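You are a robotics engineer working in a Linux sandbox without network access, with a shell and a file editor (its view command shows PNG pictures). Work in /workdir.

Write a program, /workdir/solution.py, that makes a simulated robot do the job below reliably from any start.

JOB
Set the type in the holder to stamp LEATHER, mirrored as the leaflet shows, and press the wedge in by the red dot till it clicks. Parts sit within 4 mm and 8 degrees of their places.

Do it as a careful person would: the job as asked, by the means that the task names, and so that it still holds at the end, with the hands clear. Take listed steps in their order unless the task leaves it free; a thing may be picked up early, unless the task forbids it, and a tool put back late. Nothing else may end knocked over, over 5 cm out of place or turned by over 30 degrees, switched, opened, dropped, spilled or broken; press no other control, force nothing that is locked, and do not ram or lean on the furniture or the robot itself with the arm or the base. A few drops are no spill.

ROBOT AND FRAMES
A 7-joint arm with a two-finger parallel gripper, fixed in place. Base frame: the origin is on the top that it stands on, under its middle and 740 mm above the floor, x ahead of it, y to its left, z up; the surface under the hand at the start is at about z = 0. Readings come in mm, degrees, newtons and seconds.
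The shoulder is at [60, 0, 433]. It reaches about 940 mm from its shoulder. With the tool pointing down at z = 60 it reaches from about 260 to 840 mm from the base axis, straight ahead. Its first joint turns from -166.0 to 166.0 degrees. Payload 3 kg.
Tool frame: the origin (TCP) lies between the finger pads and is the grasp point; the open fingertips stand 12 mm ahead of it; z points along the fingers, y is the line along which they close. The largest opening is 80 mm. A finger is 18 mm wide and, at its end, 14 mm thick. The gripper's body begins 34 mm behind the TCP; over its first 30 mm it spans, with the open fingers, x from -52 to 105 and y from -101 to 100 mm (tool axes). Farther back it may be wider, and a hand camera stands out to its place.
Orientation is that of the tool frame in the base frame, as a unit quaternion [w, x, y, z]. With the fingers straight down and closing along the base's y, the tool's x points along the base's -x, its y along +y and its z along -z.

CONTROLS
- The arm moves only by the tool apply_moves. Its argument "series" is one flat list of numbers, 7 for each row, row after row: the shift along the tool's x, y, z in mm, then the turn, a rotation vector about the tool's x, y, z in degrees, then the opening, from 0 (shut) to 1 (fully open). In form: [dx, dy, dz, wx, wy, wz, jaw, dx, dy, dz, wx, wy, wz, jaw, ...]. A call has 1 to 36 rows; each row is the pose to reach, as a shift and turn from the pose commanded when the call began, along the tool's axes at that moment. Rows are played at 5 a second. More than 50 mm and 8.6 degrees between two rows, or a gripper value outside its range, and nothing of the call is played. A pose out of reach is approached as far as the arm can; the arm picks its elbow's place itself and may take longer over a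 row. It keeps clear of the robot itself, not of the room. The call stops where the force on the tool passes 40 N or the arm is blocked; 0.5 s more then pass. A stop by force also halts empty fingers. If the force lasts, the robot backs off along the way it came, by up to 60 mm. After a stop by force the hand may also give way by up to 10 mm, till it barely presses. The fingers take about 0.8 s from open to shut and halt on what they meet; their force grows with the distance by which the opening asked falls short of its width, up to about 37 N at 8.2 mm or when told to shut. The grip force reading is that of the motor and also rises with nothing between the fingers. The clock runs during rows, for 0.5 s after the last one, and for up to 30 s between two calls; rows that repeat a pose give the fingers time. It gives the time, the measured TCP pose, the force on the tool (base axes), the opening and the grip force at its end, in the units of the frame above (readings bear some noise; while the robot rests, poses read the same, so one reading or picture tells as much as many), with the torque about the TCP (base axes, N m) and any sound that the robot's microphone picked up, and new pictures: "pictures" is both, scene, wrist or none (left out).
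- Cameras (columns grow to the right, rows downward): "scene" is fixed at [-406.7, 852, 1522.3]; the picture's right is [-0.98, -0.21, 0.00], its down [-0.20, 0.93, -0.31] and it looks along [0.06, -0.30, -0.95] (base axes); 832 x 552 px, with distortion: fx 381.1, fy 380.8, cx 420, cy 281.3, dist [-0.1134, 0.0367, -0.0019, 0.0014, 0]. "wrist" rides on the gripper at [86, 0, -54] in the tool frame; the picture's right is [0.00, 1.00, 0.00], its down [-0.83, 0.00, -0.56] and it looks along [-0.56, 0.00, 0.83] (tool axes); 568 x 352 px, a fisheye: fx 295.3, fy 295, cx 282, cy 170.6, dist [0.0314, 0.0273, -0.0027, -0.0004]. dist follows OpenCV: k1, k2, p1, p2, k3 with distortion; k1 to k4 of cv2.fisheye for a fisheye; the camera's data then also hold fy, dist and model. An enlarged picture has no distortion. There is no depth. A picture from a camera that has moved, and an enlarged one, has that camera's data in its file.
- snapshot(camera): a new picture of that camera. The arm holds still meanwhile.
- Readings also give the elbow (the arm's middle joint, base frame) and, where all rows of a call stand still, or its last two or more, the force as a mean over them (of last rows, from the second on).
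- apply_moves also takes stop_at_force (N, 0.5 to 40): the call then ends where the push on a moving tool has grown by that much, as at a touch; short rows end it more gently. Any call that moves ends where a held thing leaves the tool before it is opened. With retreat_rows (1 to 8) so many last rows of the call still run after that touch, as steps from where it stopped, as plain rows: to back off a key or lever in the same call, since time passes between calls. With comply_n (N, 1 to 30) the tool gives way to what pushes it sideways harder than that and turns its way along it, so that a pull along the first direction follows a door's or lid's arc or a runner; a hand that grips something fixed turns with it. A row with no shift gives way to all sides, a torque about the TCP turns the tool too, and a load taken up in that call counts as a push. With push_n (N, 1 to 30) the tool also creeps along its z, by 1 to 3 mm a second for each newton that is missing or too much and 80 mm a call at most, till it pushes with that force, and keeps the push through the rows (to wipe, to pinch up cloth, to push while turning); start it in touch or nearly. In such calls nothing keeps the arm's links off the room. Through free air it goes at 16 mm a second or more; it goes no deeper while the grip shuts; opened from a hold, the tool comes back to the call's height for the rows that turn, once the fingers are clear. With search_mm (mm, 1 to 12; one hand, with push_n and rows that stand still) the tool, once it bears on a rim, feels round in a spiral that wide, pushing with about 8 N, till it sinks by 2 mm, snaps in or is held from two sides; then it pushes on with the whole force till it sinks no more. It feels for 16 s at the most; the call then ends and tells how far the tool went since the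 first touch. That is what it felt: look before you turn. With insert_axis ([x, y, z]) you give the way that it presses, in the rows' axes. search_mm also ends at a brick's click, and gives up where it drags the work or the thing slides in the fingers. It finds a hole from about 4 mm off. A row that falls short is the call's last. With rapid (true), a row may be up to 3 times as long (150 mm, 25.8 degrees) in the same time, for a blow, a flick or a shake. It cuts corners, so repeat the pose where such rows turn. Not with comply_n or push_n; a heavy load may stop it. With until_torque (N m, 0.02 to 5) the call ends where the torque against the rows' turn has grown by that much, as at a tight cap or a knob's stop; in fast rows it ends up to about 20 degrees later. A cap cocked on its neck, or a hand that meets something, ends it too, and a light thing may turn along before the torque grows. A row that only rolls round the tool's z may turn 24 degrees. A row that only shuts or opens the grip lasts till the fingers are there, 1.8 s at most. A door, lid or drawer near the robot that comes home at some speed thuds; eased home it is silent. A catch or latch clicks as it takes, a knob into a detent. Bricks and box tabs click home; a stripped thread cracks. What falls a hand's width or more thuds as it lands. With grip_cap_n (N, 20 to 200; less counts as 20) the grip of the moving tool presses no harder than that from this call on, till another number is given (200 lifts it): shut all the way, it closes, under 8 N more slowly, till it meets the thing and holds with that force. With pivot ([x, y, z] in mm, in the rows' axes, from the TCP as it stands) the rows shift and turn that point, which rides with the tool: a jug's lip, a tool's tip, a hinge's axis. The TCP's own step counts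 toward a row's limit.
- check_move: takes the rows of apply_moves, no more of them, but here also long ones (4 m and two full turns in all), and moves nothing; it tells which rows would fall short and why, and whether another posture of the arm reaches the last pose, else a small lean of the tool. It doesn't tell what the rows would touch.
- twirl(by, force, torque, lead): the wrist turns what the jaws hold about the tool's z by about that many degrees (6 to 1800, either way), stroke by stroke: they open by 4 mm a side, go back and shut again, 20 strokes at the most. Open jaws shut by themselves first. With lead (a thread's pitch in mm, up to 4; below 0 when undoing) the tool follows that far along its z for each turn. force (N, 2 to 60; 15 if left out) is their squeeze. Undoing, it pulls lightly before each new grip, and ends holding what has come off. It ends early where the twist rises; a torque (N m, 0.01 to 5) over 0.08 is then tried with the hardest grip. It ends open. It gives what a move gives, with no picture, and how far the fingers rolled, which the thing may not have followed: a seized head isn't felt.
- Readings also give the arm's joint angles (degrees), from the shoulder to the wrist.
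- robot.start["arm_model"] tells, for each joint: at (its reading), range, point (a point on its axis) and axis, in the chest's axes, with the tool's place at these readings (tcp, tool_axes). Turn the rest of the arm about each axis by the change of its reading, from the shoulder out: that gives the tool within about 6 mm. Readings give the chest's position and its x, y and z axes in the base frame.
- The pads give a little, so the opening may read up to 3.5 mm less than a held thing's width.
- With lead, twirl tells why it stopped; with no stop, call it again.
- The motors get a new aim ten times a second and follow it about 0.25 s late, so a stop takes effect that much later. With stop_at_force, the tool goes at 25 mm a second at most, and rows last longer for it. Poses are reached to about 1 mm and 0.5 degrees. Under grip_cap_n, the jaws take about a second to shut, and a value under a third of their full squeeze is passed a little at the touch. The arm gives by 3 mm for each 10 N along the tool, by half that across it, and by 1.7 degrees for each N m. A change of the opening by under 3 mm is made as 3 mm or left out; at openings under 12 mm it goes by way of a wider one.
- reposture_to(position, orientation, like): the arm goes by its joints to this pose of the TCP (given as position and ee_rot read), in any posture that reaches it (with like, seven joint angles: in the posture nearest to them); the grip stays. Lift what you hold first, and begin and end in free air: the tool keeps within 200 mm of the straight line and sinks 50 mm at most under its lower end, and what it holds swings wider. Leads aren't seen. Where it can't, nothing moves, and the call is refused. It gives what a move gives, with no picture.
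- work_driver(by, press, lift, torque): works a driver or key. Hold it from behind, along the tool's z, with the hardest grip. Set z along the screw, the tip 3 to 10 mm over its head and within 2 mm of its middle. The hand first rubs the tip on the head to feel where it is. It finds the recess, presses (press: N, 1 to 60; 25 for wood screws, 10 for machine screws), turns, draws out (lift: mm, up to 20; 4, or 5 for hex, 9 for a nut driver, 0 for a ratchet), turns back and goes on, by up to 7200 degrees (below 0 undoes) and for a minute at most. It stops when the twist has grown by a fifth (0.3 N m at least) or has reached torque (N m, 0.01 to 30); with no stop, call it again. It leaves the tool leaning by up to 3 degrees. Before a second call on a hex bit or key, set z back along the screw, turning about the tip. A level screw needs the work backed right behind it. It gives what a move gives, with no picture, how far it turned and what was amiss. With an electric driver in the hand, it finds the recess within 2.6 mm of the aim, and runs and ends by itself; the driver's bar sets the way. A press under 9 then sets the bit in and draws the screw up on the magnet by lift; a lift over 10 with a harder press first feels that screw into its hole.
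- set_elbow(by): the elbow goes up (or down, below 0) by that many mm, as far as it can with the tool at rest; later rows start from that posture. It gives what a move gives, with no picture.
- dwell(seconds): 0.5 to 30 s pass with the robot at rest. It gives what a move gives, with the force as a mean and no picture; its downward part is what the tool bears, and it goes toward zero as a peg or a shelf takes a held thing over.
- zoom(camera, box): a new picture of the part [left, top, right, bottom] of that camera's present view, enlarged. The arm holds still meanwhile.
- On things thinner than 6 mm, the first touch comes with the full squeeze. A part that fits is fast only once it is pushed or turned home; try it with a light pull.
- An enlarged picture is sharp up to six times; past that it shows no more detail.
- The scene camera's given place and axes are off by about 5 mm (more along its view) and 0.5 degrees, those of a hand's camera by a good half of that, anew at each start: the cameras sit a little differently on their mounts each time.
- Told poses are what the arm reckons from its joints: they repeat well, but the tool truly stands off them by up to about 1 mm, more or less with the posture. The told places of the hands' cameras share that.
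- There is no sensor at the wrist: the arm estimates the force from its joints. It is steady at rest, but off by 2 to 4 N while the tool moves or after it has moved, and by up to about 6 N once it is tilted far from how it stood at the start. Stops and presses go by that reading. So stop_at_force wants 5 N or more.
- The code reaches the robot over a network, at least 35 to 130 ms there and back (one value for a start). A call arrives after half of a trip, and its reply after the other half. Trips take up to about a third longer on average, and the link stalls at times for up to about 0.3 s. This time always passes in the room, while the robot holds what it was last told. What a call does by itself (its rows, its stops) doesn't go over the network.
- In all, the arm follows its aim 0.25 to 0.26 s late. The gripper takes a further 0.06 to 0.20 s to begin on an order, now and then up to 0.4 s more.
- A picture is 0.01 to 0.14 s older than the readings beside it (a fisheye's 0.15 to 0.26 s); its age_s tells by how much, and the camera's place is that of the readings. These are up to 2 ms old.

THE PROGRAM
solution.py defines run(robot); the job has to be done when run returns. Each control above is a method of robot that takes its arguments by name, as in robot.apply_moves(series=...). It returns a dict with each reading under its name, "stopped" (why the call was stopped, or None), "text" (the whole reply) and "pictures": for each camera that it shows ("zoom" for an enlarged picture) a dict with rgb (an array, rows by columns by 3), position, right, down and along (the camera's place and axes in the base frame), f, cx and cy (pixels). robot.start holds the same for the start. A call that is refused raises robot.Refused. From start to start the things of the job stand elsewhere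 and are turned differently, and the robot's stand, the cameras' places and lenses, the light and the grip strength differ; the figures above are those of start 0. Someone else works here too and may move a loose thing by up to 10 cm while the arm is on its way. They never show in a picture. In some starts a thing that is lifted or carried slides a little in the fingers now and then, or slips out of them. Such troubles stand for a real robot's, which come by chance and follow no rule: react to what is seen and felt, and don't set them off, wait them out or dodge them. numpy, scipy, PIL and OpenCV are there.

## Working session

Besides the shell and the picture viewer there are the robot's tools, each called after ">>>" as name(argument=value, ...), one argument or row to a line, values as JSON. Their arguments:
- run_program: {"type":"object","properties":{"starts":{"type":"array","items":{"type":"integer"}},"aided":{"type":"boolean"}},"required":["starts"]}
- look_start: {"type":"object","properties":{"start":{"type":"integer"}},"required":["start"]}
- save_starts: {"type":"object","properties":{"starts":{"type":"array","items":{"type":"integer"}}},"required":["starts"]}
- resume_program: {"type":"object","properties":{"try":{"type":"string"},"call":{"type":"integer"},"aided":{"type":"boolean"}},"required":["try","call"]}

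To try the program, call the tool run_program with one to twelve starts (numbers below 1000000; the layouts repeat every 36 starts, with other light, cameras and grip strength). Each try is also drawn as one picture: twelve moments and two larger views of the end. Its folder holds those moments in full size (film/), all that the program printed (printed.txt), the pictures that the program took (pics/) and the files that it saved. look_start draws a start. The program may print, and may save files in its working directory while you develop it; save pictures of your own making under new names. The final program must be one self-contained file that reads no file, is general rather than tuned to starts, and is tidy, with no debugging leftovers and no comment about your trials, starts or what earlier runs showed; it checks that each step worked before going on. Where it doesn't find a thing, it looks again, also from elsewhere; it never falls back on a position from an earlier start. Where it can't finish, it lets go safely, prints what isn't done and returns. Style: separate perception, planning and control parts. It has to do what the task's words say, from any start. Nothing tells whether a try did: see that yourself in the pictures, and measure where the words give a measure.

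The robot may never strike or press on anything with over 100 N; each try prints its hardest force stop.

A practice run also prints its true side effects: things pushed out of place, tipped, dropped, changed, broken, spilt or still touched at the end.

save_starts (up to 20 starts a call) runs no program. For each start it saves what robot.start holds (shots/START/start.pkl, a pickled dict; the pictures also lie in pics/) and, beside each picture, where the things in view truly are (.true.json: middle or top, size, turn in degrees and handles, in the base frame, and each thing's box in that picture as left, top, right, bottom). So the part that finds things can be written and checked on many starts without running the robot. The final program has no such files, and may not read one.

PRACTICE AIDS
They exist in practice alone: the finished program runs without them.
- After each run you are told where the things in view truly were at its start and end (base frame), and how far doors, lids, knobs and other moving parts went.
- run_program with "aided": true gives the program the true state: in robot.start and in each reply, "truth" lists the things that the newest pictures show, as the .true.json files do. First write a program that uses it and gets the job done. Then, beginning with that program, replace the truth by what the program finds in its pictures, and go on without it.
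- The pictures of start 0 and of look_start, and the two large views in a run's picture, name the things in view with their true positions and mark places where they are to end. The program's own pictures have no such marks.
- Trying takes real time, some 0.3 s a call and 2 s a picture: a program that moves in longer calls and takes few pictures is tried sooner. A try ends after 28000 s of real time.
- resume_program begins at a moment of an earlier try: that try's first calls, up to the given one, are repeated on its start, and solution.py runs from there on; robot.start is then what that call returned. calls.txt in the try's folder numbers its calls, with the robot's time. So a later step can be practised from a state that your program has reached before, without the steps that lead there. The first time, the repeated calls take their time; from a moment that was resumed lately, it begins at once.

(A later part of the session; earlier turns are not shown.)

```bash
cd /workdir && cat src/11_parts.py src/20_kin.py
```

```text
def brassiness(tones):
    """From -1 to 1: how surely a colour is that of brass."""
    return np.clip((yellowness(tones) - redness(tones) - 0.13) / 0.07, -1, 1)


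def wedginess(tones):
    """From -1 to 1: how surely a colour is that of the wedge."""
    return np.clip((redness(tones) - yellowness(tones) - 0.3) / 0.15, -1, 1)


def softened(view, place, blur):
    """The picture's colours, blurred by that many mm as seen at the place."""
    scale = view.focal[0] / np.linalg.norm(view.eye - place)
    return cv2.GaussianBlur(view.tones, (0, 0), max(0.6, blur * scale))


def silhouettes(view, shapes):
    """The pixels that convex shapes, each given by its corners, cover."""
    mask = np.zeros(view.size[::-1], np.uint8)
    for pixels in map(view.project, shapes):
        if (pixels > -1000).all():
            cv2.fillConvexPoly(mask, cv2.convexHull(np.int32(pixels.round())), 1)
    return mask > 0


def known_colours(view, bench, parts, play):
    """The pixels whose colour the red dot or one of these parts accounts for."""
    shapes = [carry(part.pose, box_corners(*part.bounds + np.array([[-play], [play]]))) for part in parts]
    return silhouettes(view, [*shapes, carry(bench.holder, DOT + box_corners((-8, -8, 0), (8, 8, 0)))])


def part_colours(view):
    """The pixels of a whole picture that have the colour of brass or of the wedge."""
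    tones = cv2.GaussianBlur(view.tones, (0, 0), 0.8)
    return np.maximum(brassiness(tones), wedginess(tones)) > 0


def shows(view, part):
    """Whether there is something of a part's colour where the part should be."""
    covered = silhouettes(view, [part.corners])
    return (part_colours(view) & covered).sum() > 0.08 * covered.sum()


def on_work_table(view, place, bench):
    """Whether a place lies in the open, with the holder or the table's own colour round it."""
    ring = place + [carry(turn("z", angle), [(30, 0, -10), (42, 0, -10), (54, 0, -10)]) for angle in range(0, 360, 15)]
    tones, seen = view.sample(ring)
    foreign = ((np.abs(redness(tones)) > 0.12) | (np.abs(yellowness(tones)) > 0.15)) & seen
    foreign &= (np.abs(carry(inverse(bench.holder), ring)[..., :2]) > np.add(PLATE_HALF, 15)).any(-1)
    under_stand = (np.clip(place, *STAND) == place)[:2].all()
    return foreign.sum() < 0.28 * seen.sum() and not under_stand


def unexplained(view, bench):
    """Parts on the table or the holder that the picture shows and that are not yet known, the largest first."""
    mask = part_colours(view) & ~known_colours(view, bench, bench.loose + bench.line, 3.5)
    mask = cv2.morphologyEx(np.uint8(mask), cv2.MORPH_CLOSE, np.ones((5, 5)))
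    count, labels, sizes, middles = cv2.connectedComponentsWithStats(mask)
    blobs = []
    for label in range(1, count):
        places = [view.on_level(middles[label], level + 10) for level in (RAIL_TOP, CHANNEL_FLOOR, PLATE_TOP, 0)]
        place = next((place for place in places if bench.ground(place) > place[2] - 11), places[-1])
        distance = np.linalg.norm(place - view.eye)
        area = sizes[label, cv2.CC_STAT_AREA] * (distance / view.focal[0]) ** 2
        if 25 < area < 2500 and distance < 620 and on_work_table(view, place, bench):
            tones = view.tones[labels == label]
            mere_reflection = np.percentile(tones[:, 0], 90) < view.table_tones[0] - 1.1
            if not mere_reflection:
                blobs.append((area, unmeasured(WEDGE if wedginess(tones).mean() > 0 else UNREAD, place)))
    return [part for _, part in sorted(blobs, key=lambda blob: -blob[0])]


@functools.lru_cache(maxsize=None)
def face_images(name, step):
    """The raised letter and the shoulder under it, as images with this many mm to the pixel."""
    x, y, _ = grid(np.eye(4), WIDTHS[name] / 2, DEPTH / 2, step).transpose(2, 0, 1)
    letter = np.zeros(x.shape, np.float32)
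    for line in GLYPHS[name]:
        for number, (start, end) in enumerate(zip(line, line[1:])):
            way = complex(*end) - complex(*start)
            local = (x + 1j * y - complex(*start)) * abs(way) / way
            depth = np.min([local.real + (STROKE / 2 if number else 0), abs(way) - local.real,
                            STROKE / 2 - np.abs(local.imag)], axis=0)
            letter = np.maximum(letter, np.clip(depth / step + 0.5, 0, 1)).astype(np.float32)
    return letter, np.ones_like(letter)


def face_pattern(name, step, slant):
    """How bright a letter's face looks from a slant; the walls of its strokes lie between light and dark."""
    letter, shoulder = face_images(name, step)

    def sunk(image, share):
        offset = slant * share * (FACE_HEIGHT - BODY_HEIGHT) / step
        return cv2.warpAffine(image, np.c_[np.eye(2), offset], image.shape[::-1])

    return np.maximum(letter, 0.4 * np.max([sunk(letter, 0.5), sunk(letter, 1), 1 - sunk(shoulder, 1)], axis=0))


def match_faces(view, light, face, reach, step, names, spins):
    """For each letter, its best match near the face's frame: (score, name, frame), the best first."""
    best = {name: (-1.0, name, face) for name in names}
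    for spin in spins:
        frame = face @ turn("z", spin)
        image, _ = view.sample(grid(frame, reach + DEPTH / 2, reach + DEPTH / 2, step), light)
        eye = carry(inverse(frame), view.eye)
        for name in names:
            scores = cv2.matchTemplate(image, face_pattern(name, step, eye[:2] / eye[2]), cv2.TM_CCOEFF_NORMED)
            peak = np.unravel_index(scores.argmax(), scores.shape)
            if scores[peak] > best[name][0]:
                best[name] = scores[peak], name, frame @ shift(*((peak - (np.array(scores.shape) - 1) / 2) * step)[::-1])
    return sorted(best.values(), key=lambda match: -match[0])


def looks_cast(view, tones, name, face):
    """Whether bright brass strokes stand on a dark, grey shoulder where this letter would be."""
    step, eye = 0.25, carry(inverse(face), view.eye)
    pattern = face_pattern(name, step, eye[:2] / eye[2])
    points = grid(face, WIDTHS[name] / 2, DEPTH / 2, step)
    samples, glare = view.sample(points, tones)[0], view.sample(points, np.uint8(view.glare))[0]
    brass, strokes, shoulder = brassiness(samples), pattern > 0.9, pattern < 0.1
    return (np.where(glare, 1, brass)[strokes].mean() > 0.2 and np.maximum(brass, wedginess(samples))[shoulder].mean() < 0
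            and samples[strokes, 1].mean() - samples[shoulder, 1].mean() > 0.4)


def read_face(view, face, reach, names=GLYPHS, spins=range(0, 360, 10)):
    """The type whose face shows near this frame, and how well it matches; (None, 0) if that is not clear."""
    eye = carry(inverse(face), view.eye)
    if eye[2] < 0.4 * np.linalg.norm(eye):
        return None, 0.0
    tones = softened(view, face[:3, 3], 0.2)
    light = tones[..., :2].mean(-1)
    matches = [match_faces(view, light, frame, 1.0, 0.2, [name], range(-7, 8))[0]
               for _, name, frame in match_faces(view, light, face, reach, 0.5, names, spins)[:3]]
    matches = sorted((match for match in matches if looks_cast(view, tones, *match[1:])), key=lambda match: -match[0])
    (score, name, frame), (second, _, _) = (matches + [(0.0, None, None)] * 2)[:2]
    if score < 0.68 or score - second < 0.05:
        return None, 0.0
    return Part(name, frame @ shift(z=-FACE_HEIGHT), WIDTHS[name]), score


def skin(part, count):
    """Points spread over the triangles of a part's surface, and each one's share of the outward area."""
    hull = ConvexHull(part.outline)
    first, second, third = hull.points[hull.simplices].transpose(1, 0, 2)[:, :, None]
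    shares = (np.mgrid[:count, :count].reshape(2, -1, 1) + 1 / 3) / count
    shares = np.where(shares.sum(0) > 1, 1 - shares, shares)
    areas = np.linalg.norm(np.cross(second - first, third - first), axis=-1) / 2 / count ** 2
    return first + shares[0] * (second - first) + shares[1] * (third - first), hull.equations[:, :3] * areas


class BlockFit:
    """Lays a part's shape over pictures so that it covers as much of its colour, and as little else, as it can."""

    FLAT_MOVES, ALL_MOVES = (0, 1, 5), range(6)
    MAP_HALF, MAP_STEP = 50.0, 0.5

    def __init__(self, views, place, red, bench, others):
        self.views, self.place, self.evidence, self.shadows = views, place, {}, {}
        relief = bench.relief(grid(shift(*place), self.MAP_HALF, self.MAP_HALF, self.MAP_STEP), others)
        self.solid = ndimage.minimum_filter(np.float32(relief), 7) - 1.5
        rails = carry(bench.holder, box_corners((*np.negative(RAIL_HALF), PLATE_TOP), (*RAIL_HALF, RAIL_TOP)))
        for view in views:
            tones, free = softened(view, place, 0.25), ~known_colours(view, bench, others, 0.5)
            sides = np.maximum(wedginess(tones) if red else brassiness(tones), view.glare - np.float32(1))
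            dark = np.clip((view.table_tones[1] - tones[..., 1] - 0.7) / 0.15, -1, 1)
            dark[silhouettes(view, [rails]) & (dark > 0)] = 0
            scale = view.focal[0] / np.linalg.norm(view.eye - place)
            for count, blur in ((4, 1.5), (9, 0.5)):
                self.evidence[view, count] = [cv2.GaussianBlur(np.where(free, image, np.minimum(image, 0)), (0, 0), blur * scale)
                                              for image in (sides, sides if red else np.maximum(sides, dark))]
            slope = (view.eye - place)[1::-1] / (view.eye - place)[2] / self.MAP_STEP
            self.shadows[view] = np.max([ndimage.shift(self.solid, -rise * slope, order=0, mode="nearest") - rise
                                         for rise in range(0, 34)], axis=0)

    def _under(self, heights, points):
        """Which points lie under a map of heights."""
        cells = (points[..., :2] - self.place[:2] + self.MAP_HALF) / self.MAP_STEP
        return points[..., 2] < cv2.remap(heights, np.float32(cells), None, cv2.INTER_NEAREST,
                                          borderMode=cv2.BORDER_REPLICATE)

    def cover(self, part, poses, count=9):
        """For each pose: the evidence under what shows of the shape, and that area, both in mm2 per picture."""
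        points, areas = skin(part, count)
        ends = np.repeat(np.abs(areas[:, 2]) > 0.9 * np.linalg.norm(areas, axis=1), count ** 2)
        points = points.reshape(-1, 3) @ poses[:, :3, :3].transpose(0, 2, 1) + poses[:, None, :3, 3]
        total = np.zeros((2, len(poses)))
        for view in self.views:
            sight = view.eye - points.mean(1)
            sight = np.einsum("na,nab->nb", sight / np.linalg.norm(sight, axis=1, keepdims=True), poses[:, :3, :3])
            weights = np.repeat(np.maximum(sight @ areas.T, 0), count ** 2, axis=1)
            weights *= ~self._under(self.shadows[view], points)
            for image, chosen in zip(self.evidence[view, count], (~ends, ends)):
                samples, seen = view.sample(points[:, chosen], image)
                total += (samples * seen * weights[:, chosen]).sum(1), weights[:, chosen].sum(1)
        total /= len(self.views)
        total[0] -= self._under(self.solid, points) @ np.repeat(np.linalg.norm(areas, axis=1), count ** 2)
        return total

    def climb(self, part, moves=FLAT_MOVES):
        """The best fit near the part's present pose, and its score."""
        units = np.diag([1, 1, 1, 4, 4, 4])[list(moves)]
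        units = np.r_[units, -units]
        steps = np.array([np.zeros(6), *units, *(a + b for a, b in itertools.combinations(units, 2) if any(a + b))])
        for size in (1.5, 0.6, 0.25):
            changes = np.array([from_vector(step * size) for step in steps])
            for _ in range(8):
                poses = shift(*part.centre) @ changes @ shift(*-part.centre) @ part.pose
                scores = self.cover(part, poses)[0]
                part = part.moved(poses[scores.argmax()])
                if scores.argmax() == 0:
                    break
        return scores.max(), part

    def search(self, shape, up, places, reach):
        """Good fits of the shape at rest with this axis upward, near one of the places on the ground."""
        offsets = grid(np.eye(4), reach, reach, 3.0).reshape(-1, 3)
        fits = []
        for quarter in range(4 if shape.name == WEDGE and not up[2] else 2):
            poses = np.array([shape.resting(up, *place[:2], quarter * 90 + yaw, place[2]).pose
                              for place in places for yaw in range(0, 90, 15)])
            poses = np.repeat(poses[None], len(offsets), axis=0)
            poses[:, :, :3, 3] += offsets[:, None]
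            poses = poses.reshape(-1, 4, 4)
            fits.append(self.climb(shape.moved(poses[self.cover(shape, poses, 4)[0].argmax()])))
        return fits

    def search_leaning(self, shape, centre):
        """Good fits of the shape in any attitude, near this centre."""
        turns = np.array([pose(each) for each in Rotation.random(400, random_state=0).as_matrix()])
        poses = np.repeat((turns @ shift(z=-shape.size[2] / 2))[:, None], 18, axis=1)
        poses[:, :, :3, 3] += centre + list(itertools.product((-2.5, 0, 2.5), (-2.5, 0, 2.5), (0, 3.5)))
        scores = self.cover(shape, poses.reshape(-1, 4, 4), 4)[0].reshape(len(turns), -1)
        return [self.climb(shape.moved(poses[best, scores[best].argmax()]), self.ALL_MOVES)
                for best in np.argsort(scores.max(1))[-5:]]

    def quality(self, part):
        evidence, area = self.cover(part, part.pose[None])
        return evidence[0] / max(area[0], 50.0)


def same_way(first, second, play=5.0):
    """Whether two poses of a block are nearly the same, but for a half turn about its length."""
    agreement = np.diag(first.pose[:3, :3].T @ second.pose[:3, :3])
    return abs(agreement[0]) > 0.96 and agreement[2] > 0.96 and apart(first, second) < play


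def standing_type(views, grounds):
    """The type that stands on one of these places; with several pictures, two have to agree on it."""
    readings = []
    for ground in grounds:
        parts = [reading for reading in (read_face(view, shift(*ground + FACE_HEIGHT * UP), 12) for view in views)
                 if reading[0]]
        for part, score in parts:
            agreeing = sum(other.name == part.name and same_way(other, part) for other, _ in parts)
            if agreeing >= min(2, len(views)):
                readings.append((agreeing + score, part))
    return max(readings, key=lambda reading: reading[0], default=(0, None))[1]


def oriented_type(fit, block):
    """The type that fills a fitted block, if a picture shows its face or at least its bare foot."""
    flip = shift(z=FACE_HEIGHT) @ turn("x", 180)
    ends = list(itertools.product(fit.views, (block.pose, block.pose @ flip)))
    for view, end in ends:
        part, _ = read_face(view, end @ shift(z=FACE_HEIGHT), 4, spins=(0, 90, 180, 270))
        if part:
            part = part.moved(end @ turn("z", 90 * round(heading(end[:3, :3].T @ part.pose[:3, 0]) / 90)))
            return fit.climb(part.moved(shift(z=block.bottom - part.bottom) @ part.pose))[1]
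    for view, end in ends:
        eye = carry(inverse(end), view.eye)
        tones, seen = view.sample(grid(end, block.width / 2 - 2, DEPTH / 2 - 2, 0.5), softened(view, block.centre, 0.25))
        if -eye[2] > 0.45 * np.linalg.norm(eye) and ((brassiness(tones) > 0) & seen).mean() > 0.93:
            return block.moved(end)
    return None


def identify(views, rough, bench):
    """The part that enlarged pictures show where a roughly known one is, or None if nothing fits them."""
    place, red = rough.centre, rough.name == WEDGE
    others = [part for part in bench.loose + bench.line if part is not rough and (part.measured or not red)]
    sight = (place - views[0].eye) / (place - views[0].eye)[2]
    levels = set(bench.ground(grid(shift(*place), 12, 12, 6)).flat)
    if CHANNEL_FLOOR in levels and bench.line:
        levels.add(CHANNEL_FLOOR + FACE_HEIGHT)
    grounds = [place + sight * (level + 10 - place[2]) - 10 * UP for level in levels]
    part = None if red else standing_type(views, grounds)
    if part and all(apart(part, other) > 9 for other in others):
        return part
    if len(views) < (3 if any(levels) else 2):
        return None
    fit = BlockFit(views, place, red, bench, others)
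    shapes = [Part(WEDGE, np.eye(4), WIDTHS[WEDGE])] if red else [Part(UNREAD, np.eye(4), width) for width in (13, 16)]
    fits = [each for shape in shapes for up in AXES[[0, 1, 2, 5][:3 + red]] for each in fit.search(shape, up, grounds, 6)]
    fits.sort(key=lambda each: -each[0])
    if len(views) > 2:
        leaning = [each for shape in shapes for each in fit.search_leaning(shape, fits[0][1].centre)]
        fits = sorted(fits + [each for each in leaning if each[0] > fits[0][0] + 20], key=lambda each: -each[0])
    score, block = fits[0]
    guess = replace(block, doubtful=True)
    if fit.quality(block) < 0.7:
        return guess if fit.quality(block) > 0.4 else None
    if not red:
        return oriented_type(fit, block) or guess
    rival = next(other_score for other_score, other in fits if not same_way(other, block))
    return block if score - rival > 22 - 6 * (len(views) - 2) else guess


def as_block(view, expected, bench, others=()):
    """The part as its outline places it, or None if no such outline shows about where it is expected."""
    fit = BlockFit([view], expected.centre, expected.name == WEDGE, bench, others)
    _, part = fit.climb(expected)
    return part if same_way(part, expected, 8) and fit.quality(part) > 0.5 else None


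def as_read(view, expected):
    """An upright type as it is read, or None if it does not stand the right way round where it is expected."""
    if expected.name not in GLYPHS:
        return None
    part, _ = read_face(view, expected.pose @ shift(z=FACE_HEIGHT), 7, spins=(0,))
    return part if part and part.name == expected.name else None


def stands_in_line(view, expected, bench, play):
    """Whether a type reads right at its place in the line; or the wedge fills its place and juts out nowhere."""
    if expected.name != WEDGE:
        part = as_read(view, expected)
        return bool(part) and apart(part, expected) < play and gap_between(part.pose, expected.pose)[1] < 7
    wedge, red = expected.moved(expected.pose @ shift(-1.5)), wedginess(softened(view, expected.centre, 0.25)) > 0
    top = silhouettes(view, [carry(wedge.pose, box_corners((-5, -6.5, BODY_HEIGHT), (5, 6.5, BODY_HEIGHT)))])
    beside = known_colours(view, bench, [wedge], 9.0) & ~known_colours(view, bench, [wedge], 2.0)
    return (red & top).sum() > 0.8 * top.sum() and (red & beside).sum() < 0.1 * top.sum()


def holder_by_screws(view, holder):
    """The holder's place as this picture's screws show it, which takes out the small errors of the arm."""
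    misses = [seen - carry(holder, screw) for screw, seen in find_screws(view, holder, 5)]
    return shift(*np.median(misses, axis=0)) @ holder if misses else holder


def channel_offset(view, stretch):
    """How far to the side the picture shows a stretch of the rails, given by a frame on top of them; or None."""
    step = 0.1
    tones, seen = view.sample(grid(stretch, 12, RAIL_HALF[1] + 5, step), softened(view, stretch[:3, 3], 0.15))
    profile, count = np.median(warmth(tones), axis=1), round(10 / step)
    edges = []
    for side in (profile[:count], profile[::-1][:count]):
        plate, rail = np.median(side[:count // 5]), np.median(side[-count // 5:])
        edges += [np.clip((side - rail) / (plate - rail), 0, 1).sum() * step] if plate - rail > 0.15 else []
    if len(edges) < 2 or seen.mean() < 0.9 or abs(sum(edges) - 10) > 2.5:
        return None
    return (edges[0] - edges[1]) / 2


# ======================================================================================
# Planning
# ======================================================================================

class Chain:
    """The arm's kinematics, for many postures at once."""

    LIMIT_MARGIN = 5.0

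    def __init__(self, start):
        model = start["arm_model"]
        chest = np.array(start["chest position"], float)
        self.reference = np.array(model["at"], float)
        self.low, self.high = np.array(model["range"], float).T + [[self.LIMIT_MARGIN], [-self.LIMIT_MARGIN]]
        self.points = np.array(model["point"], float) + chest
        self.axes = np.array(model["axis"], float)
        self.axes /= np.linalg.norm(self.axes, axis=1, keepdims=True)
        self.cross = np.array([np.cross(np.eye(3), axis) for axis in self.axes])
        self.tool = pose(Rotation.from_matrix(np.array(model["tool_axes"]).T).as_matrix(), model["tcp"] + chest)
        self.shoulder = self.points[0]
        self.ball_links, self.ball_centres, self.ball_radii = map(np.array, zip(*self._balls()))

    def _balls(self):
        """Balls that cover the moving links: (link, centre in the reference posture, radius)."""
        wrist, along, across = self.points[4], self.axes[4], self.axes[5]
        up = -self.tool[:3, 2]
        over_tool = self.tool[:3, 3] + up * np.dot(wrist - self.tool[:3, 3], up)
        yield from ((2, self.points[2] - self.axes[2] * back, 66) for back in (40, 120))
        yield from ((3, self.points[3] + self.axes[3] * side, 66) for side in (-50, 50))
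        yield from ((4, wrist - along * back, 62) for back in (230, 300))
        yield from ((4, wrist - along * back + across * 70, 42) for back in (70, 120, 170))
        yield from ((4, wrist + across * side, 56) for side in (0, 35, 70))
        yield from ((5, over_tool + up * rise, 52) for rise in (-25, 35))
        yield 5, (wrist + over_tool) / 2, 56
        yield 6, carry(self.tool, (0, 0, -130)), 46

    def links(self, joints):
        """How each link has moved from the reference posture: rotations and shifts."""
        angles = np.radians(joints - self.reference)[:, :, None, None]
        steps = np.eye(3) + np.sin(angles) * self.cross + (1 - np.cos(angles)) * (self.cross @ self.cross)
        offsets = self.points - np.einsum("njab,jb->nja", steps, self.points)
        for j in range(1, 7):
            offsets[:, j] = offsets[:, j - 1] + np.einsum("nab,nb->na", steps[:, j - 1], offsets[:, j])
            steps[:, j] = steps[:, j - 1] @ steps[:, j]
        return steps, offsets

    def _tools(self, rotations, offsets):
        last = np.tile(np.eye(4), (len(rotations), 1, 1))
        last[:, :3, :3], last[:, :3, 3] = rotations[:, 6], offsets[:, 6]
        return last @ self.tool

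    def tools(self, joints):
        return self._tools(*self.links(np.atleast_2d(joints)))

    def balls(self, joints):
        rotations, offsets = self.links(joints)
        return (np.einsum("nkab,kb->nka", rotations[:, self.ball_links], self.ball_centres)
                + offsets[:, self.ball_links])

    def solve(self, targets, seeds, rounds=40):
        """Postures near the seeds that reach the target poses, and which of them truly do."""
        joints = np.clip(np.array(seeds, float), self.low, self.high)
        lever = 300.0
        reached = np.zeros(len(joints), bool)
        for _ in range(rounds):
            live = np.flatnonzero(~reached)
            rotations, offsets = self.links(joints[live])
            tools = self._tools(rotations, offsets)
            twist = Rotation.from_matrix(targets[live, :3, :3] @ tools[:, :3, :3].transpose(0, 2, 1)).as_rotvec()
            error = np.c_[(targets[live, :3, 3] - tools[:, :3, 3]) / lever, twist]
            size = np.linalg.norm(error, axis=1)
            reached[live] = size < 0.002
            if reached.all():
                break
            axes = np.einsum("njab,jb->nja", rotations, self.axes)
            points = np.einsum("njab,jb->nja", rotations, self.points) + offsets
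            jacobian = np.concatenate([np.cross(axes, tools[:, None, :3, 3] - points) / lever, axes], axis=2)
            damping = np.eye(6) * (1e-4 + 0.05 * size ** 2)[:, None, None]
            for _ in range(2):
                normal = jacobian.transpose(0, 2, 1) @ jacobian + damping
                step = (jacobian @ np.linalg.solve(normal, error[:, :, None]))[:, :, 0]
                jacobian[((joints[live] <= self.low) & (step < 0)) | ((joints[live] >= self.high) & (step > 0))] = 0
            step *= np.minimum(1, 0.35 / (np.abs(step).max(axis=1, keepdims=True) + 1e-9))
            joints[live] = np.clip(joints[live] + np.degrees(step), self.low, self.high)
        return joints, reached

    def seeds(self, targets, forearm_roll):
        """Elbow-up postures that roughly face the targets, with the forearm rolled as given."""
        away = targets[:, :3, 3] - 150 * targets[:, :3, 2] - self.shoulder
        reach = np.hypot(away[:, 0], away[:, 1])
        joints = np.zeros((len(targets), 7))
        joints[:, 0] = heading(away.T)
        joints[:, 1] = np.interp(reach, (200, 450, 780), (10, 35, 75))
        joints[:, 3] = np.interp(reach, (200, 450, 780), (165, 135, 55))
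        joints[:, 4] = forearm_roll
        joints[:, 5] = 30
        relative = self.tools(joints)[:, :3, :3].transpose(0, 2, 1) @ targets[:, :3, :3]
        spin = np.degrees(np.arctan2(relative[:, 1, 0] - relative[:, 0, 1], relative[:, 0, 0] + relative[:, 1, 1]))
        middle = (self.low[6] + self.high[6]) / 2
        joints[:, 6] = middle + wrap(spin - middle)
        return joints
```

```bash
cd /workdir && cat src/21_plan.py
```

```text
class Boxes:
    """A set of boxes, each given by a frame, two corners in it, and a distance to keep from it."""

    FAR = 25.0

    def __init__(self, boxes):
        frames, low, high, self.margins = (np.array(column, float) for column in zip(*boxes))
        self.axes = frames[:, :3, :3]
        self.centres = frames[:, :3, 3] + np.einsum("mab,mb->ma", self.axes, (low + high) / 2)
        self.halves = np.abs(high - low) / 2

    def distances(self, points):
        local = np.einsum("mba,...mb->...ma", self.axes, points[..., None, :] - self.centres)
        return np.linalg.norm(np.maximum(np.abs(local) - self.halves, 0), axis=-1) - self.margins

    def clearance(self, others, frames):
        """The room that is left to other boxes when they are put at each of the frames."""
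        centres = np.einsum("nab,hb->nha", frames[:, :3, :3], others.centres) + frames[:, None, :3, 3]
        near = self.distances(centres) - np.linalg.norm(others.halves, axis=1)[:, None] < self.FAR
        frame, other, own = np.nonzero(near)
        first = (frames[frame, :3, :3] @ others.axes[other]).transpose(0, 2, 1)
        second = self.axes[own].transpose(0, 2, 1)
        lines = np.concatenate([first, second, np.cross(first[:, :, None], second[:, None]).reshape(-1, 9, 3)], 1)
        lines /= np.linalg.norm(lines, axis=2, keepdims=True) + 1e-6
        gaps = (np.abs(lines @ (centres[frame, other] - self.centres[own])[:, :, None])
                - np.abs(lines @ first.transpose(0, 2, 1)) @ others.halves[other][:, :, None]
                - np.abs(lines @ second.transpose(0, 2, 1)) @ self.halves[own][:, :, None])
        room = np.full(len(frames), self.FAR)
        np.minimum.at(room, frame, gaps.max(axis=1)[:, 0] - self.margins[own])
        return room


def hand_shape(opening, load=None):
    """The hand, with the part that it holds, in the tool frame."""
    tool, inner = np.eye(4), opening / 2
    boxes = [(tool, (-32, -101, -100), (32, 101, -34), 0), (tool, (-36, -98, -145), (52, 98, -100), 0),
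             (tool, (-52, -25, -90), (-32, 25, -44), 0), (HAND_CAMERA, (-10, -15, -26), (10, 15, 0), 0),
             (tool, (30, -8, -122), (100, 8, -70), 0)]
    for side in (-1, 1):
        boxes += [(tool, (-FINGER_HALF, side * inner, -10),
                   (FINGER_HALF, side * (inner + FINGER_THICKNESS), FINGER_TIP), 0),
                  (tool, (-11, side * inner, -34), (11, side * (inner + 26), -10), 0)]
    if load is not None:
        boxes.append((load.pose, *load.bounds, 0))
    return Boxes(boxes)


def tall_things(bench, margin=WIDE_BERTH):
    """The boxes of the robot's own stand and, once it is found, of the leaflet."""
    boxes = [(np.eye(4), (60, 0, 100), (60, 0, 480), 94.0), (np.eye(4), *STAND, 2.0)]
    if bench.leaflet is not None:
        boxes += [(bench.leaflet @ BOARD, (-BOARD_HALF, 0, -100), (BOARD_HALF, BOARD_LENGTH, 0), margin),
                  (bench.leaflet, (-BOARD_HALF, 150, 0), (BOARD_HALF, LEAFLET_DEPTH, 265), margin)]
    return boxes


def surroundings(bench, without=(), floor=0.0):
    """All that the hand has to keep clear of. Until the leaflet is found, that is all below its top."""
    floor = floor if bench.leaflet is not None else 285
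    boxes = [(np.eye(4), (-2000, -2000, -500), (2000, 2000, floor), 2.0), *tall_things(bench, bench.berth)]
    if bench.leaflet is None:
        return Boxes(boxes)
    boxes += [(bench.holder, (*np.negative(PLATE_HALF), 0), (*PLATE_HALF, PLATE_TOP), 2.0),
              (bench.holder, (*np.negative(RAIL_HALF), 0), (*RAIL_HALF, RAIL_TOP), 0.5)]
    boxes += [(part.pose, *part.bounds, 1.5) for part in bench.loose + bench.line if part not in without]
    return Boxes(boxes + walls(bench))


def in_sight(view, point, bench, tool, opening):
    """Whether the hand camera has a free and steep enough sight of a place."""
    way = point - view.eye
    distance = np.linalg.norm(way)
    if not view.covers(view.project(point), 18 * view.focal[0] / distance) or -way[2] < 0.53 * distance:
        return False
    ray = view.eye + np.arange(40, distance, 4)[:, None] * way / distance
    return (Boxes(tall_things(bench)).distances(ray).min() > -7
            and hand_shape(opening).distances(carry(inverse(tool), ray)).min() > 1500 / distance)


def walls(bench):
    """Walls that shut in the space which the pictures have shown to be free."""
    local = inverse(bench.holder)
    known = np.r_[carry(local, bench.table_points)[:, :2] + np.array([[[-140]], [[140]]]),
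                  carry(local, [(60, 0, 0)] * len(bench.table_points))[:, :2] + np.array([[[-170]], [[170]]])]
    low, high = known.min((0, 1)), known.max((0, 1))
    back = carry(local @ bench.leaflet, [(x, LEAFLET_DEPTH + 30, 0) for x in (-BOARD_HALF, BOARD_HALF)])[:, 1]
    low[1], high[1] = (low[1], back.max()) if back[0] > 0 else (back.min(), high[1])
    far = 2000
    return [(bench.holder, corner, opposite, 0.0) for corner, opposite in (
        ((-far, -far, 0), (low[0], far, far)), ((high[0], -far, 0), (far, far, far)),
        ((-far, -far, 0), (far, low[1], far)), ((-far, high[1], 0), (far, far, far)))]


def shortest_way(stops, is_free, most_legs=600):
    """A short row of stops from the first to the second with all its legs free, or None.

    Legs are tested only when a row needs them; stops with blocked legs are used less and less.
    """
    lengths = 40 + np.linalg.norm(stops[:, None] - stops, axis=2)
    verdicts = {}
    while len(verdicts) < most_legs:
        totals, nexts = dijkstra(lengths, indices=1, return_predecessors=True)
        if totals[0] == np.inf:
            break
        row = [0]
        while row[-1] != 1:
            row.append(nexts[row[-1]])
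        for leg in zip(row, row[1:]):
            if leg not in verdicts:
                verdicts[leg] = is_free(*stops[list(leg)])
            if not verdicts[leg]:
                lengths[leg] = lengths[leg[::-1]] = np.inf
                lengths[list(leg)] += 15
                lengths[:, list(leg)] += 15
                break
        else:
            return stops[row]
    return None


@dataclass(eq=False)
class Visit:
    """A tool pose, the pose from which a straight way leads to it, and the arm's posture there."""
    pose: np.ndarray
    entry: np.ndarray
    joints: np.ndarray
    cost: float


@dataclass(eq=False)
class Grasp:
    """How the hand holds a part (the tool in the part's frame), and which of its axes is to end upward.

    Where the hand has to come askew, approach is the tool's pose before the pads turn the part square.
    """
    hold: np.ndarray
    width: float
    cost: float
    next_up: np.ndarray
    approach: np.ndarray = None

    def __post_init__(self):
        self.approach = self.hold if self.approach is None else self.approach


@dataclass(eq=False)
class Transfer:
    """One carry of a part: into the line, or to another place or side on the table."""
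    grasp: Grasp
    opening: float
    pick: Visit
    put: Visit
    into_line: bool
    cost: float


class Planner:
    """Chooses grasps, places, viewpoints and ways that the arm can reach without touching anything."""

    LINE_GRIP = 22.5
    TILTS = (0, 10, -10, 20, -20, 30, -28, -35, 42, 49, 55)
    TILT_RANGE = (-35, 55)
    PLAYS = ((10, 0.0), (6, 0.7))  # how much wider than the part the fingers open, and the cost of that
    REST_YAWS = range(0, 360, 20)
    EXTRA_CARRY = 3.0
    WAY_ROOM = 12.0

    def __init__(self, chain, bench):
        self.chain, self.bench = chain, bench
        self.failed, self.pardons, self.chance = [], 4, np.random.default_rng(0)

    def pardon(self):
        """Let the poses that have failed be used again, a few times at most; tell whether that changes anything."""
        if not self.failed or not self.pardons:
            return False
        self.failed, self.pardons = [], self.pardons - 1
        return True

    def _arm_room(self, joints, around):
        room = around.distances(self.chain.balls(joints)) - self.chain.ball_radii[:, None]
        room[:, self.chain.ball_links < 3, 1] = Boxes.FAR
        return np.minimum(room.min((1, 2)), Boxes.FAR)

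    def visits(self, poses, entries, opening, without=()):
        """For each pose the easiest visit by the straight way from its entry, or None."""
        poses, entries = np.array(poses).reshape(-1, 4, 4), np.array(entries).reshape(-1, 4, 4)
        around, visits = surroundings(self.bench, without), [None] * len(poses)
        openings, room = np.broadcast_to(opening, len(poses)), np.full(len(poses), Boxes.FAR)
        for width in np.unique(openings):
            for share in (0.0, 0.15, 0.35, 0.6, 1.0):
                live = np.flatnonzero((openings == width) & (room > 0))
                between = poses[live] + share * (entries[live] - poses[live])
                room[live] = np.minimum(room[live], around.clearance(hand_shape(width), between) - 5 * share)
        for failed in self.failed:
            room[(np.abs(poses - failed)[:, :3] < (0.03, 0.03, 0.03, 6.0)).all((1, 2))] = 0
        for forearm_roll in (0, 70, -70, 130, -130):
            live = np.array([index for index in np.flatnonzero(room > 0) if visits[index] is None], int)
            if not len(live):
                break
            inner, reached = self.chain.solve(poses[live], self.chain.seeds(poses[live], forearm_roll))
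            live, inner = live[reached], inner[reached]
            if not len(live):
                continue
            outer, reached = self.chain.solve(entries[live], inner)
            arm_room = np.minimum(self._arm_room(inner, around), self._arm_room(outer, around) - 5)
            slack = np.minimum(np.minimum(inner, outer) - self.chain.low, self.chain.high - np.maximum(inner, outer))
            cost = (np.abs(outer[:, 2]) / 60 + np.abs(outer[:, 4]) / 120 + np.maximum(0, 1 - slack.min(1) / 6)
                    + 1.5 * np.maximum(0, 1 - room[live] / 3) + np.maximum(0, 1 - arm_room / 20)
                    + np.maximum(0, 1 - inner[:, 3] / 35) + np.maximum(0, -inner[:, 1] - 30) / 10)
            for k in np.flatnonzero(reached & (arm_room > 0) & (np.abs(outer - inner).max(1) < 40)):
                visits[live[k]] = Visit(poses[live[k]], entries[live[k]], outer[k], cost[k])
        return visits

    @staticmethod
    def entry_over(tool):
        """The pose from which the hand comes down on a part, and sees it well."""
        return shift(z=20) @ tool @ shift(z=-45)

    def viewpoint(self, target, joints, yaws, tilts=(0,), distances=(150,), opening=FULL_OPENING):
        """The easiest pose with the camera aimed at the target; earlier choices are preferred."""
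        choices = list(itertools.product(enumerate(yaws), enumerate(tilts), enumerate(distances)))
        poses = [tool_pose(target, yaw, tilt) @ shift(*-carry(HAND_CAMERA, (0, 0, distance)))
                 for (_, yaw), (_, tilt), (_, distance) in choices]
        ranked = [(visit.cost + sum(rank for rank, _ in choice) + np.abs(visit.joints - joints).max() / 200, visit)
                  for choice, visit in zip(choices, self.visits(poses, poses, opening)) if visit]
        return min(ranked, key=lambda pair: pair[0], default=(0, None))[1]

    def route(self, joints, visit, opening, load=None):
        """Postures that lead by free ways from these joints to the visit's, or None."""
        hand, around = hand_shape(opening, load), surroundings(self.bench, floor=FACE_HEIGHT)
        ends = np.array([joints, visit.joints])

        def survey(postures):
            tools = self.chain.tools(postures)
            return tools[:, :3, 3], np.c_[around.clearance(hand, tools), self._arm_room(postures, around)]

        end_places, end_rooms = survey(ends)

        def roomy(postures):
            """Which postures keep well clear; near the two ends they may be as tight as those are."""
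            places, rooms = survey(postures)
            allowed = end_rooms + np.linalg.norm(places[:, None] - end_places, axis=2)[..., None] / 10 - 1
            return (rooms >= np.minimum(self.WAY_ROOM, allowed.min(1))).all(1)

        def is_free(first, second):
            way = np.linspace(first, second, int(np.abs(second - first).max() / 1.5) + 3)
            return roomy(way[::7]).all() and roomy(way).all()

        for count in (0, 100, 400):
            stopovers = self._stopovers(ends, count) if count else ends[:0]
            stops = shortest_way(np.r_[ends, stopovers[roomy(stopovers)]] if count else ends, is_free)
            if stops is not None:
                return [stop for leg in zip(stops, stops[1:]) for stop in self._split(*leg)][:-1]
        return None

    def _stopovers(self, ends, count):
        """Postures scattered over the two ends of a way and over the stretch between them."""
        seeds = ends[0] + np.clip(self.chance.uniform(-1, 2, (count, 1)), 0, 1) * (ends[1] - ends[0])
        rises = 20 + 330 * self.chance.random((count, 1)) ** 2
        targets = self.chain.tools(seeds)
        targets[:, :3, 3] += rises * (UP + self.chance.normal(0, 0.45, (count, 3)) * (1, 1, 0))
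        postures, reached = self.chain.solve(targets, seeds, rounds=15)
        return postures[reached]

    def _split(self, first, second):
        """The way by the joints, cut where the tool would stray far from the straight line or sink."""
        places = self.chain.tools(np.linspace(first, second, 9))[:, :3, 3]
        stray = np.linalg.norm(places - np.linspace(places[0], places[-1], 9), axis=1).max()
        if stray < 120 and places[:, 2].min() > places[[0, -1], 2].min() - 35:
            return [second]
        return self._split(first, (first + second) / 2) + self._split((first + second) / 2, second)

    def line_grasps(self, part):
        """Grasps from above by the faces that lie against the rails, with the pads clear of the neighbour."""
        holds = [tool_pose((part.width / 2 - FINGER_HALF - 0.5, 0, self.LINE_GRIP), yaw) for yaw in (0, 180)]
        if part.name in ("H", WEDGE):
            holds += [turn("z", 180) @ hold for hold in holds]
        return [Grasp(hold, DEPTH, 0.0, UP) for hold in holds]

    def table_grasps(self, part, next_ups):
        """Grasps with which the part can be set on the table with one of these axes of its own upward."""
        up, centre = part.up, np.array([0, 0, part.size[2] / 2])
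        grasps = []
        for next_up, across, tilt in itertools.product(next_ups, AXES, self.TILTS):
            if across @ up or across @ next_up:
                continue
            hold = pose(np.c_[np.cross(up, across), across, -up], centre) @ turn("y", tilt)
            next_tilt = np.degrees(np.arctan2(hold[:3, 0] @ next_up, -hold[:3, 2] @ next_up))
            lean = abs(next_tilt - np.clip(next_tilt, *self.TILT_RANGE))
            for axis, angle in ((up, tilt), (next_up, next_tilt)):
                height = (hold[:3, 3] - centre) @ axis + np.abs(axis) @ part.size / 2
                hold[:3, 3] += axis * max(0, np.interp(angle, (-35, 0, 45, 55), (18.5, 16, 18.5, 20)) - height)
            if lean <= 8:
                grasps.append(Grasp(hold, np.abs(across) @ part.size, abs(tilt) / 25 + lean / 5, next_up))
        return grasps

    def _least_backs(self, part, aims, widths):
        """How far the tool has to stay back from each aim for its fingers to have room all the way they shut."""
        around, openings = surroundings(self.bench, [part]), self.opening_for(part, aims, self.PLAYS[-1][0])
        backs = np.full(len(aims), 24.0)
        for step in (10, 5, 2.5, 1.25, 0.6):
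            tools, free = aims.copy(), np.ones(len(aims), bool)
            tools[:, :3, 3] -= (backs - step)[:, None] * aims[:, :3, 2]
            for gaps in (widths, openings, np.ceil((widths + openings) / 4) * 2):
                for gap in np.unique(gaps):
                    live = free & (gaps == gap)
                    free[live] = around.clearance(hand_shape(gap), tools[live]) > 0.2
            backs[free] -= step
        return backs

    def tight_grasps(self, part):
        """Grasps for a part in a tight or odd place, the best first.

        They may be shallow or askew, or lie so far to one side that a finger sweeps the part to the middle.
        """
        choices = []
        for across in AXES[AXES @ part.up == 0]:
            line = part.pose[:3, :3] @ across
            lean = round(np.degrees(np.arcsin(line[2])))
            manners = [*itertools.product((0, 12, -12, 25, -25, 40, -40), {lean, 0, 11, -11}, [0]),
                       *itertools.product((0, 12, -12), [lean], (12, -12, 22, -22))]
            for (twist, roll, sweep), tilt, slide in itertools.product(
                    manners, (0, 10, -10, 20, -20, 36, -35, 50), (0, 4, -4, 8, -8)):
                aim, square = (shift(*part.centre) @ turn("z", heading(line) - 90 + yaw) @ turn("x", angle)
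                               @ turn("y", 180 + tilt) @ shift(slide) for yaw, angle in ((twist, roll), (0, lean)))
                cost = (abs(twist) + abs(roll - lean) + abs(sweep)) / 8 + abs(tilt) / 20 + abs(slide) / 5
                choices.append((aim @ shift(y=sweep), inverse(part.pose) @ square, np.abs(across) @ part.size, cost))
        aims, holds, widths, costs = map(np.array, zip(*choices))
        body = np.stack(np.meshgrid(*np.linspace(*part.bounds, 12).T), axis=-1).reshape(-1, 3)
        sides = ConvexHull(part.outline).equations
        body = body[(body @ sides[:, :3].T + sides[:, 3] < 0.01).all(1)]
        grasps = []
        for aim, hold, width, cost, back in zip(aims, holds, widths, costs, self._least_backs(part, aims, widths)):
            x, _, z = carry(inverse(hold), body).T
            bite = np.mean((np.abs(x) < FINGER_HALF) & (z + back < FINGER_TIP - 0.5))
            if bite > 0.06:
                grasps.append(Grasp(hold @ shift(z=-back), width, cost + 20 * max(0, 0.5 - bite), part.up,
                                    inverse(part.pose) @ aim @ shift(z=-back)))
        return sorted(grasps, key=lambda grasp: grasp.cost)

    def line_visits(self, part, grasp, index):
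        """The visits that put a part so held at its place; the hand rolls a little only where it must."""
        hold = turn("z", 180) @ grasp.hold if grasp.hold[0, 3] > 0 else grasp.hold
        rolls = range(-12, 13, 2)
        poses = [self.bench.holder @ shift(place_in_line(index), 0, CHANNEL_FLOOR + 4) @ turn("x", roll)
                 @ shift(z=abs(roll) * 0.4 - 4) @ hold for roll in rolls]
        visits = self.visits(poses, [each @ shift(z=-38) for each in poses], grasp.width + 8, [part, *self.bench.line])
        return [replace(visit, cost=visit.cost + abs(roll) / 2) for roll, visit in zip(rolls, visits) if visit]

    def press_visit(self):
        """The visit that sets the shut fingertips on the wedge, clear of the last letter.

        A hand that has to lean presses with its lower edge on the wedge's middle, so as not to cock it.
        """
        top = set_part(self.bench.holder, LINE.index(WEDGE)).pose @ shift(z=BODY_HEIGHT)
        poses, costs = [], []
        for roll, yaw in itertools.product(range(-24, 25, 4), range(0, 360, 90)):
            along, across = np.roll((FINGER_HALF, FINGER_THICKNESS), yaw // 90)
            poses.append(top @ turn("x", roll) @ tool_pose((5 - along, np.sign(roll) * (across - 2), FINGER_TIP), yaw))
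            costs.append(abs(roll) / 4 + along / 5)
        visits = self.visits(poses, [each @ shift(z=-38) for each in poses], 0.0, self.bench.line)
        ranked = [(visit.cost + cost, visit) for cost, visit in zip(costs, visits) if visit]
        return min(ranked, key=lambda pair: pair[0], default=(0, None))[1]

    def free_spots(self, near, without=(), count=7):
        """Roomy places on the known part of the table, each with a cost."""
        bench = self.bench
        spots = grid(bench.holder, 600, 400, 15).reshape(-1, 3)
        edges = ConvexHull(np.array(bench.table_points)[:, :2]).equations
        spots = spots[(spots[:, :2] @ edges[:, :2].T + edges[:, 2] < -5).all(1)]
        room = surroundings(bench, without).distances(spots + (0, 0, 12))[:, 1:].min(1)
        reach = np.linalg.norm(spots[:, :2] - self.chain.shoulder[:2], axis=1)
        detour = np.linalg.norm(spots - near, axis=1) + np.linalg.norm(spots - bench.holder[:3, 3], axis=1)
        cost = np.maximum(0, 90 - room) / 15 + np.maximum(0, np.abs(reach - 470) - 100) / 30 + detour / 300
        cost[room < 35] = np.inf
        chosen = []
        while len(chosen) < count and cost.min() < np.inf:
            chosen.append((cost.min(), spots[cost.argmin()]))
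            cost[np.linalg.norm(spots - chosen[-1][1], axis=1) < 70] = np.inf
        return [(each - chosen[0][0], spot) for each, spot in chosen]

    def rests(self, part, up):
        """Ways for the part to rest at free spots with this axis upward, each with a cost."""
        return [(cost, part.resting(up, *spot[:2], yaw))
                for cost, spot in self.free_spots(part.centre, [part]) for yaw in self.REST_YAWS]

    def table_visits(self, part, grasp, places):
        """The visits that set a part so held down as the places show it; it leans where the hand cannot."""
        poses = []
        for _, place in places:
            tool = place.pose @ grasp.hold
            tilt = np.degrees(np.arctan2(tool[2, 0], -tool[2, 2]))
            tool = tool @ turn("y", np.clip(tilt, *self.TILT_RANGE) - tilt)
            poses.append(shift(z=-part.moved(tool @ inverse(grasp.hold)).bottom) @ tool)
        visits = self.visits(poses, [self.entry_over(tool) for tool in poses], grasp.width + 10, [part])
        return [replace(visit, cost=visit.cost + cost) for (cost, _), visit in zip(places, visits) if visit]

    @staticmethod
    def opening_for(part, tools, play):
        """How wide the fingers open to pass the part with this much play."""
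        sideways = np.einsum("na,nka->nk", tools[:, :3, 1], part.corners - tools[:, None, :3, 3])
        return np.minimum(np.ceil(np.abs(sideways).max(1) - 0.01) * 2 + play, FULL_OPENING)

    def picks(self, placings, grasps, part):
        """For each placing of the part, the (grasp, opening, visit) that can be reached, the easiest first."""
        picks, around = [[] for _ in placings], surroundings(self.bench, [part])
        choices = []
        for grasp in grasps:
            poses = np.array([placing.pose for placing in placings]) @ grasp.approach
            for number in np.flatnonzero(around.clearance(hand_shape(grasp.width), poses) > 0):
                choices += [(number, grasp, self.opening_for(placings[0], poses[:1], play)[0], penalty, poses[number])
                            for play, penalty in self.PLAYS]
        poses = [each[-1] for each in choices]
        visits = self.visits(poses, [self.entry_over(tool) for tool in poses], [each[2] for each in choices], [part])
        for (number, grasp, opening, penalty, _), visit in zip(choices, visits):
            if visit:
                picks[number].append((grasp, opening, replace(visit, cost=visit.cost + grasp.cost + penalty)))
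        return [sorted(each, key=lambda pick: pick[2].cost) for each in picks]

    @staticmethod
    def _cheapest(picks, puts, into_line):
        transfers = (Transfer(grasp, opening, pick, put, into_line,
                              pick.cost + put.cost + np.abs(put.joints - pick.joints).max() / 100)
                     for grasp, opening, pick in picks for put in puts.get(grasp, []))
        return min(transfers, key=lambda transfer: transfer.cost, default=None)

    def _onward(self, part, goal):
        """The grasps that bring the part a step nearer to its goal, each with the visits that end the step."""
        if part.upright and isinstance(goal, int):
            return {grasp: self.line_visits(part, grasp, goal) for grasp in self.line_grasps(part)}
        if part.upright:
            places = [(np.hypot(x, y) / 10 + abs(yaw) / 10, part.moved(goal.pose @ flat_pose(x, y, yaw)))
                      for x, y, yaw in itertools.product((0, -15, 15), (0, -15, 15), (0, -12, 12))]
            return {grasp: self.table_visits(part, grasp, places) for grasp in self.table_grasps(part, [UP])}
        next_ups = [UP] if part.up[2] >= 0 else AXES[AXES[:, 2] == 0]
        places = {tuple(up): self.rests(part, up) for up in next_ups}
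        return {grasp: self.table_visits(part, grasp, places[tuple(grasp.next_up)])
                for grasp in self.table_grasps(part, next_ups)}

    def aside(self, part, places=None):
        """The cheapest carry of the part to a free spot, or to one of these places, with the same side upward."""
        places = self.rests(part, part.up) if places is None else places
        grasps = self.tight_grasps(part) if places else []
        for first in range(0, len(grasps), 80):
            picks = self.picks([part], grasps[first:first + 80], part)[0][:10]
            puts = {grasp: self.table_visits(part, grasp, places) for grasp in {pick[0] for pick in picks}}
            transfer = self._cheapest(picks, puts, False)
            if transfer:
                return transfer
        return None

    def transfer(self, part, goal):
        """The next carry of a part towards its goal: a place in the line, or a part to stand in for."""
        if part.doubtful:
            return self.aside(part)
        puts = {grasp: visits for grasp, visits in self._onward(part, goal).items() if visits}
        direct = self._cheapest(self.picks([part], puts, part)[0], puts, part.upright and isinstance(goal, int))
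        least = min((grasp.cost + visit.cost for grasp in puts for visit in puts[grasp]), default=0)
        if direct and direct.cost < least + self.EXTRA_CARRY:
            return direct
        places = self.rests(part, part.up)
        onward = [self._cheapest(picks, puts, False) for picks in self.picks([each for _, each in places], puts, part)]
        dead_ends = np.reshape([step is None for step in onward], (-1, len(self.REST_YAWS))).astype(int)
        risks = 1.5 * (np.roll(dead_ends, 1, axis=1) + np.roll(dead_ends, -1, axis=1)).ravel()
        detour = self.aside(part, [(cost + self.EXTRA_CARRY + step.cost + risk, place)
                                   for (cost, place), step, risk in zip(places, onward, risks)
                                   if step and max(gap_between(place.pose, part.pose)) > 18])
        return min(filter(None, (direct, detour)), key=lambda transfer: transfer.cost, default=None)

    def blockers(self, part, goal):
        """The part's near neighbours, the nearest first, if it could be carried without them."""
        near = sorted((other for other in self.bench.loose if 0 < apart(other, part) < 80),
                      key=lambda other: apart(other, part))
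        supposed = copy.copy(self)
        supposed.bench = replace(self.bench, loose=[other for other in self.bench.loose if other not in near])
        return near if near and supposed.transfer(part, goal) else []
```

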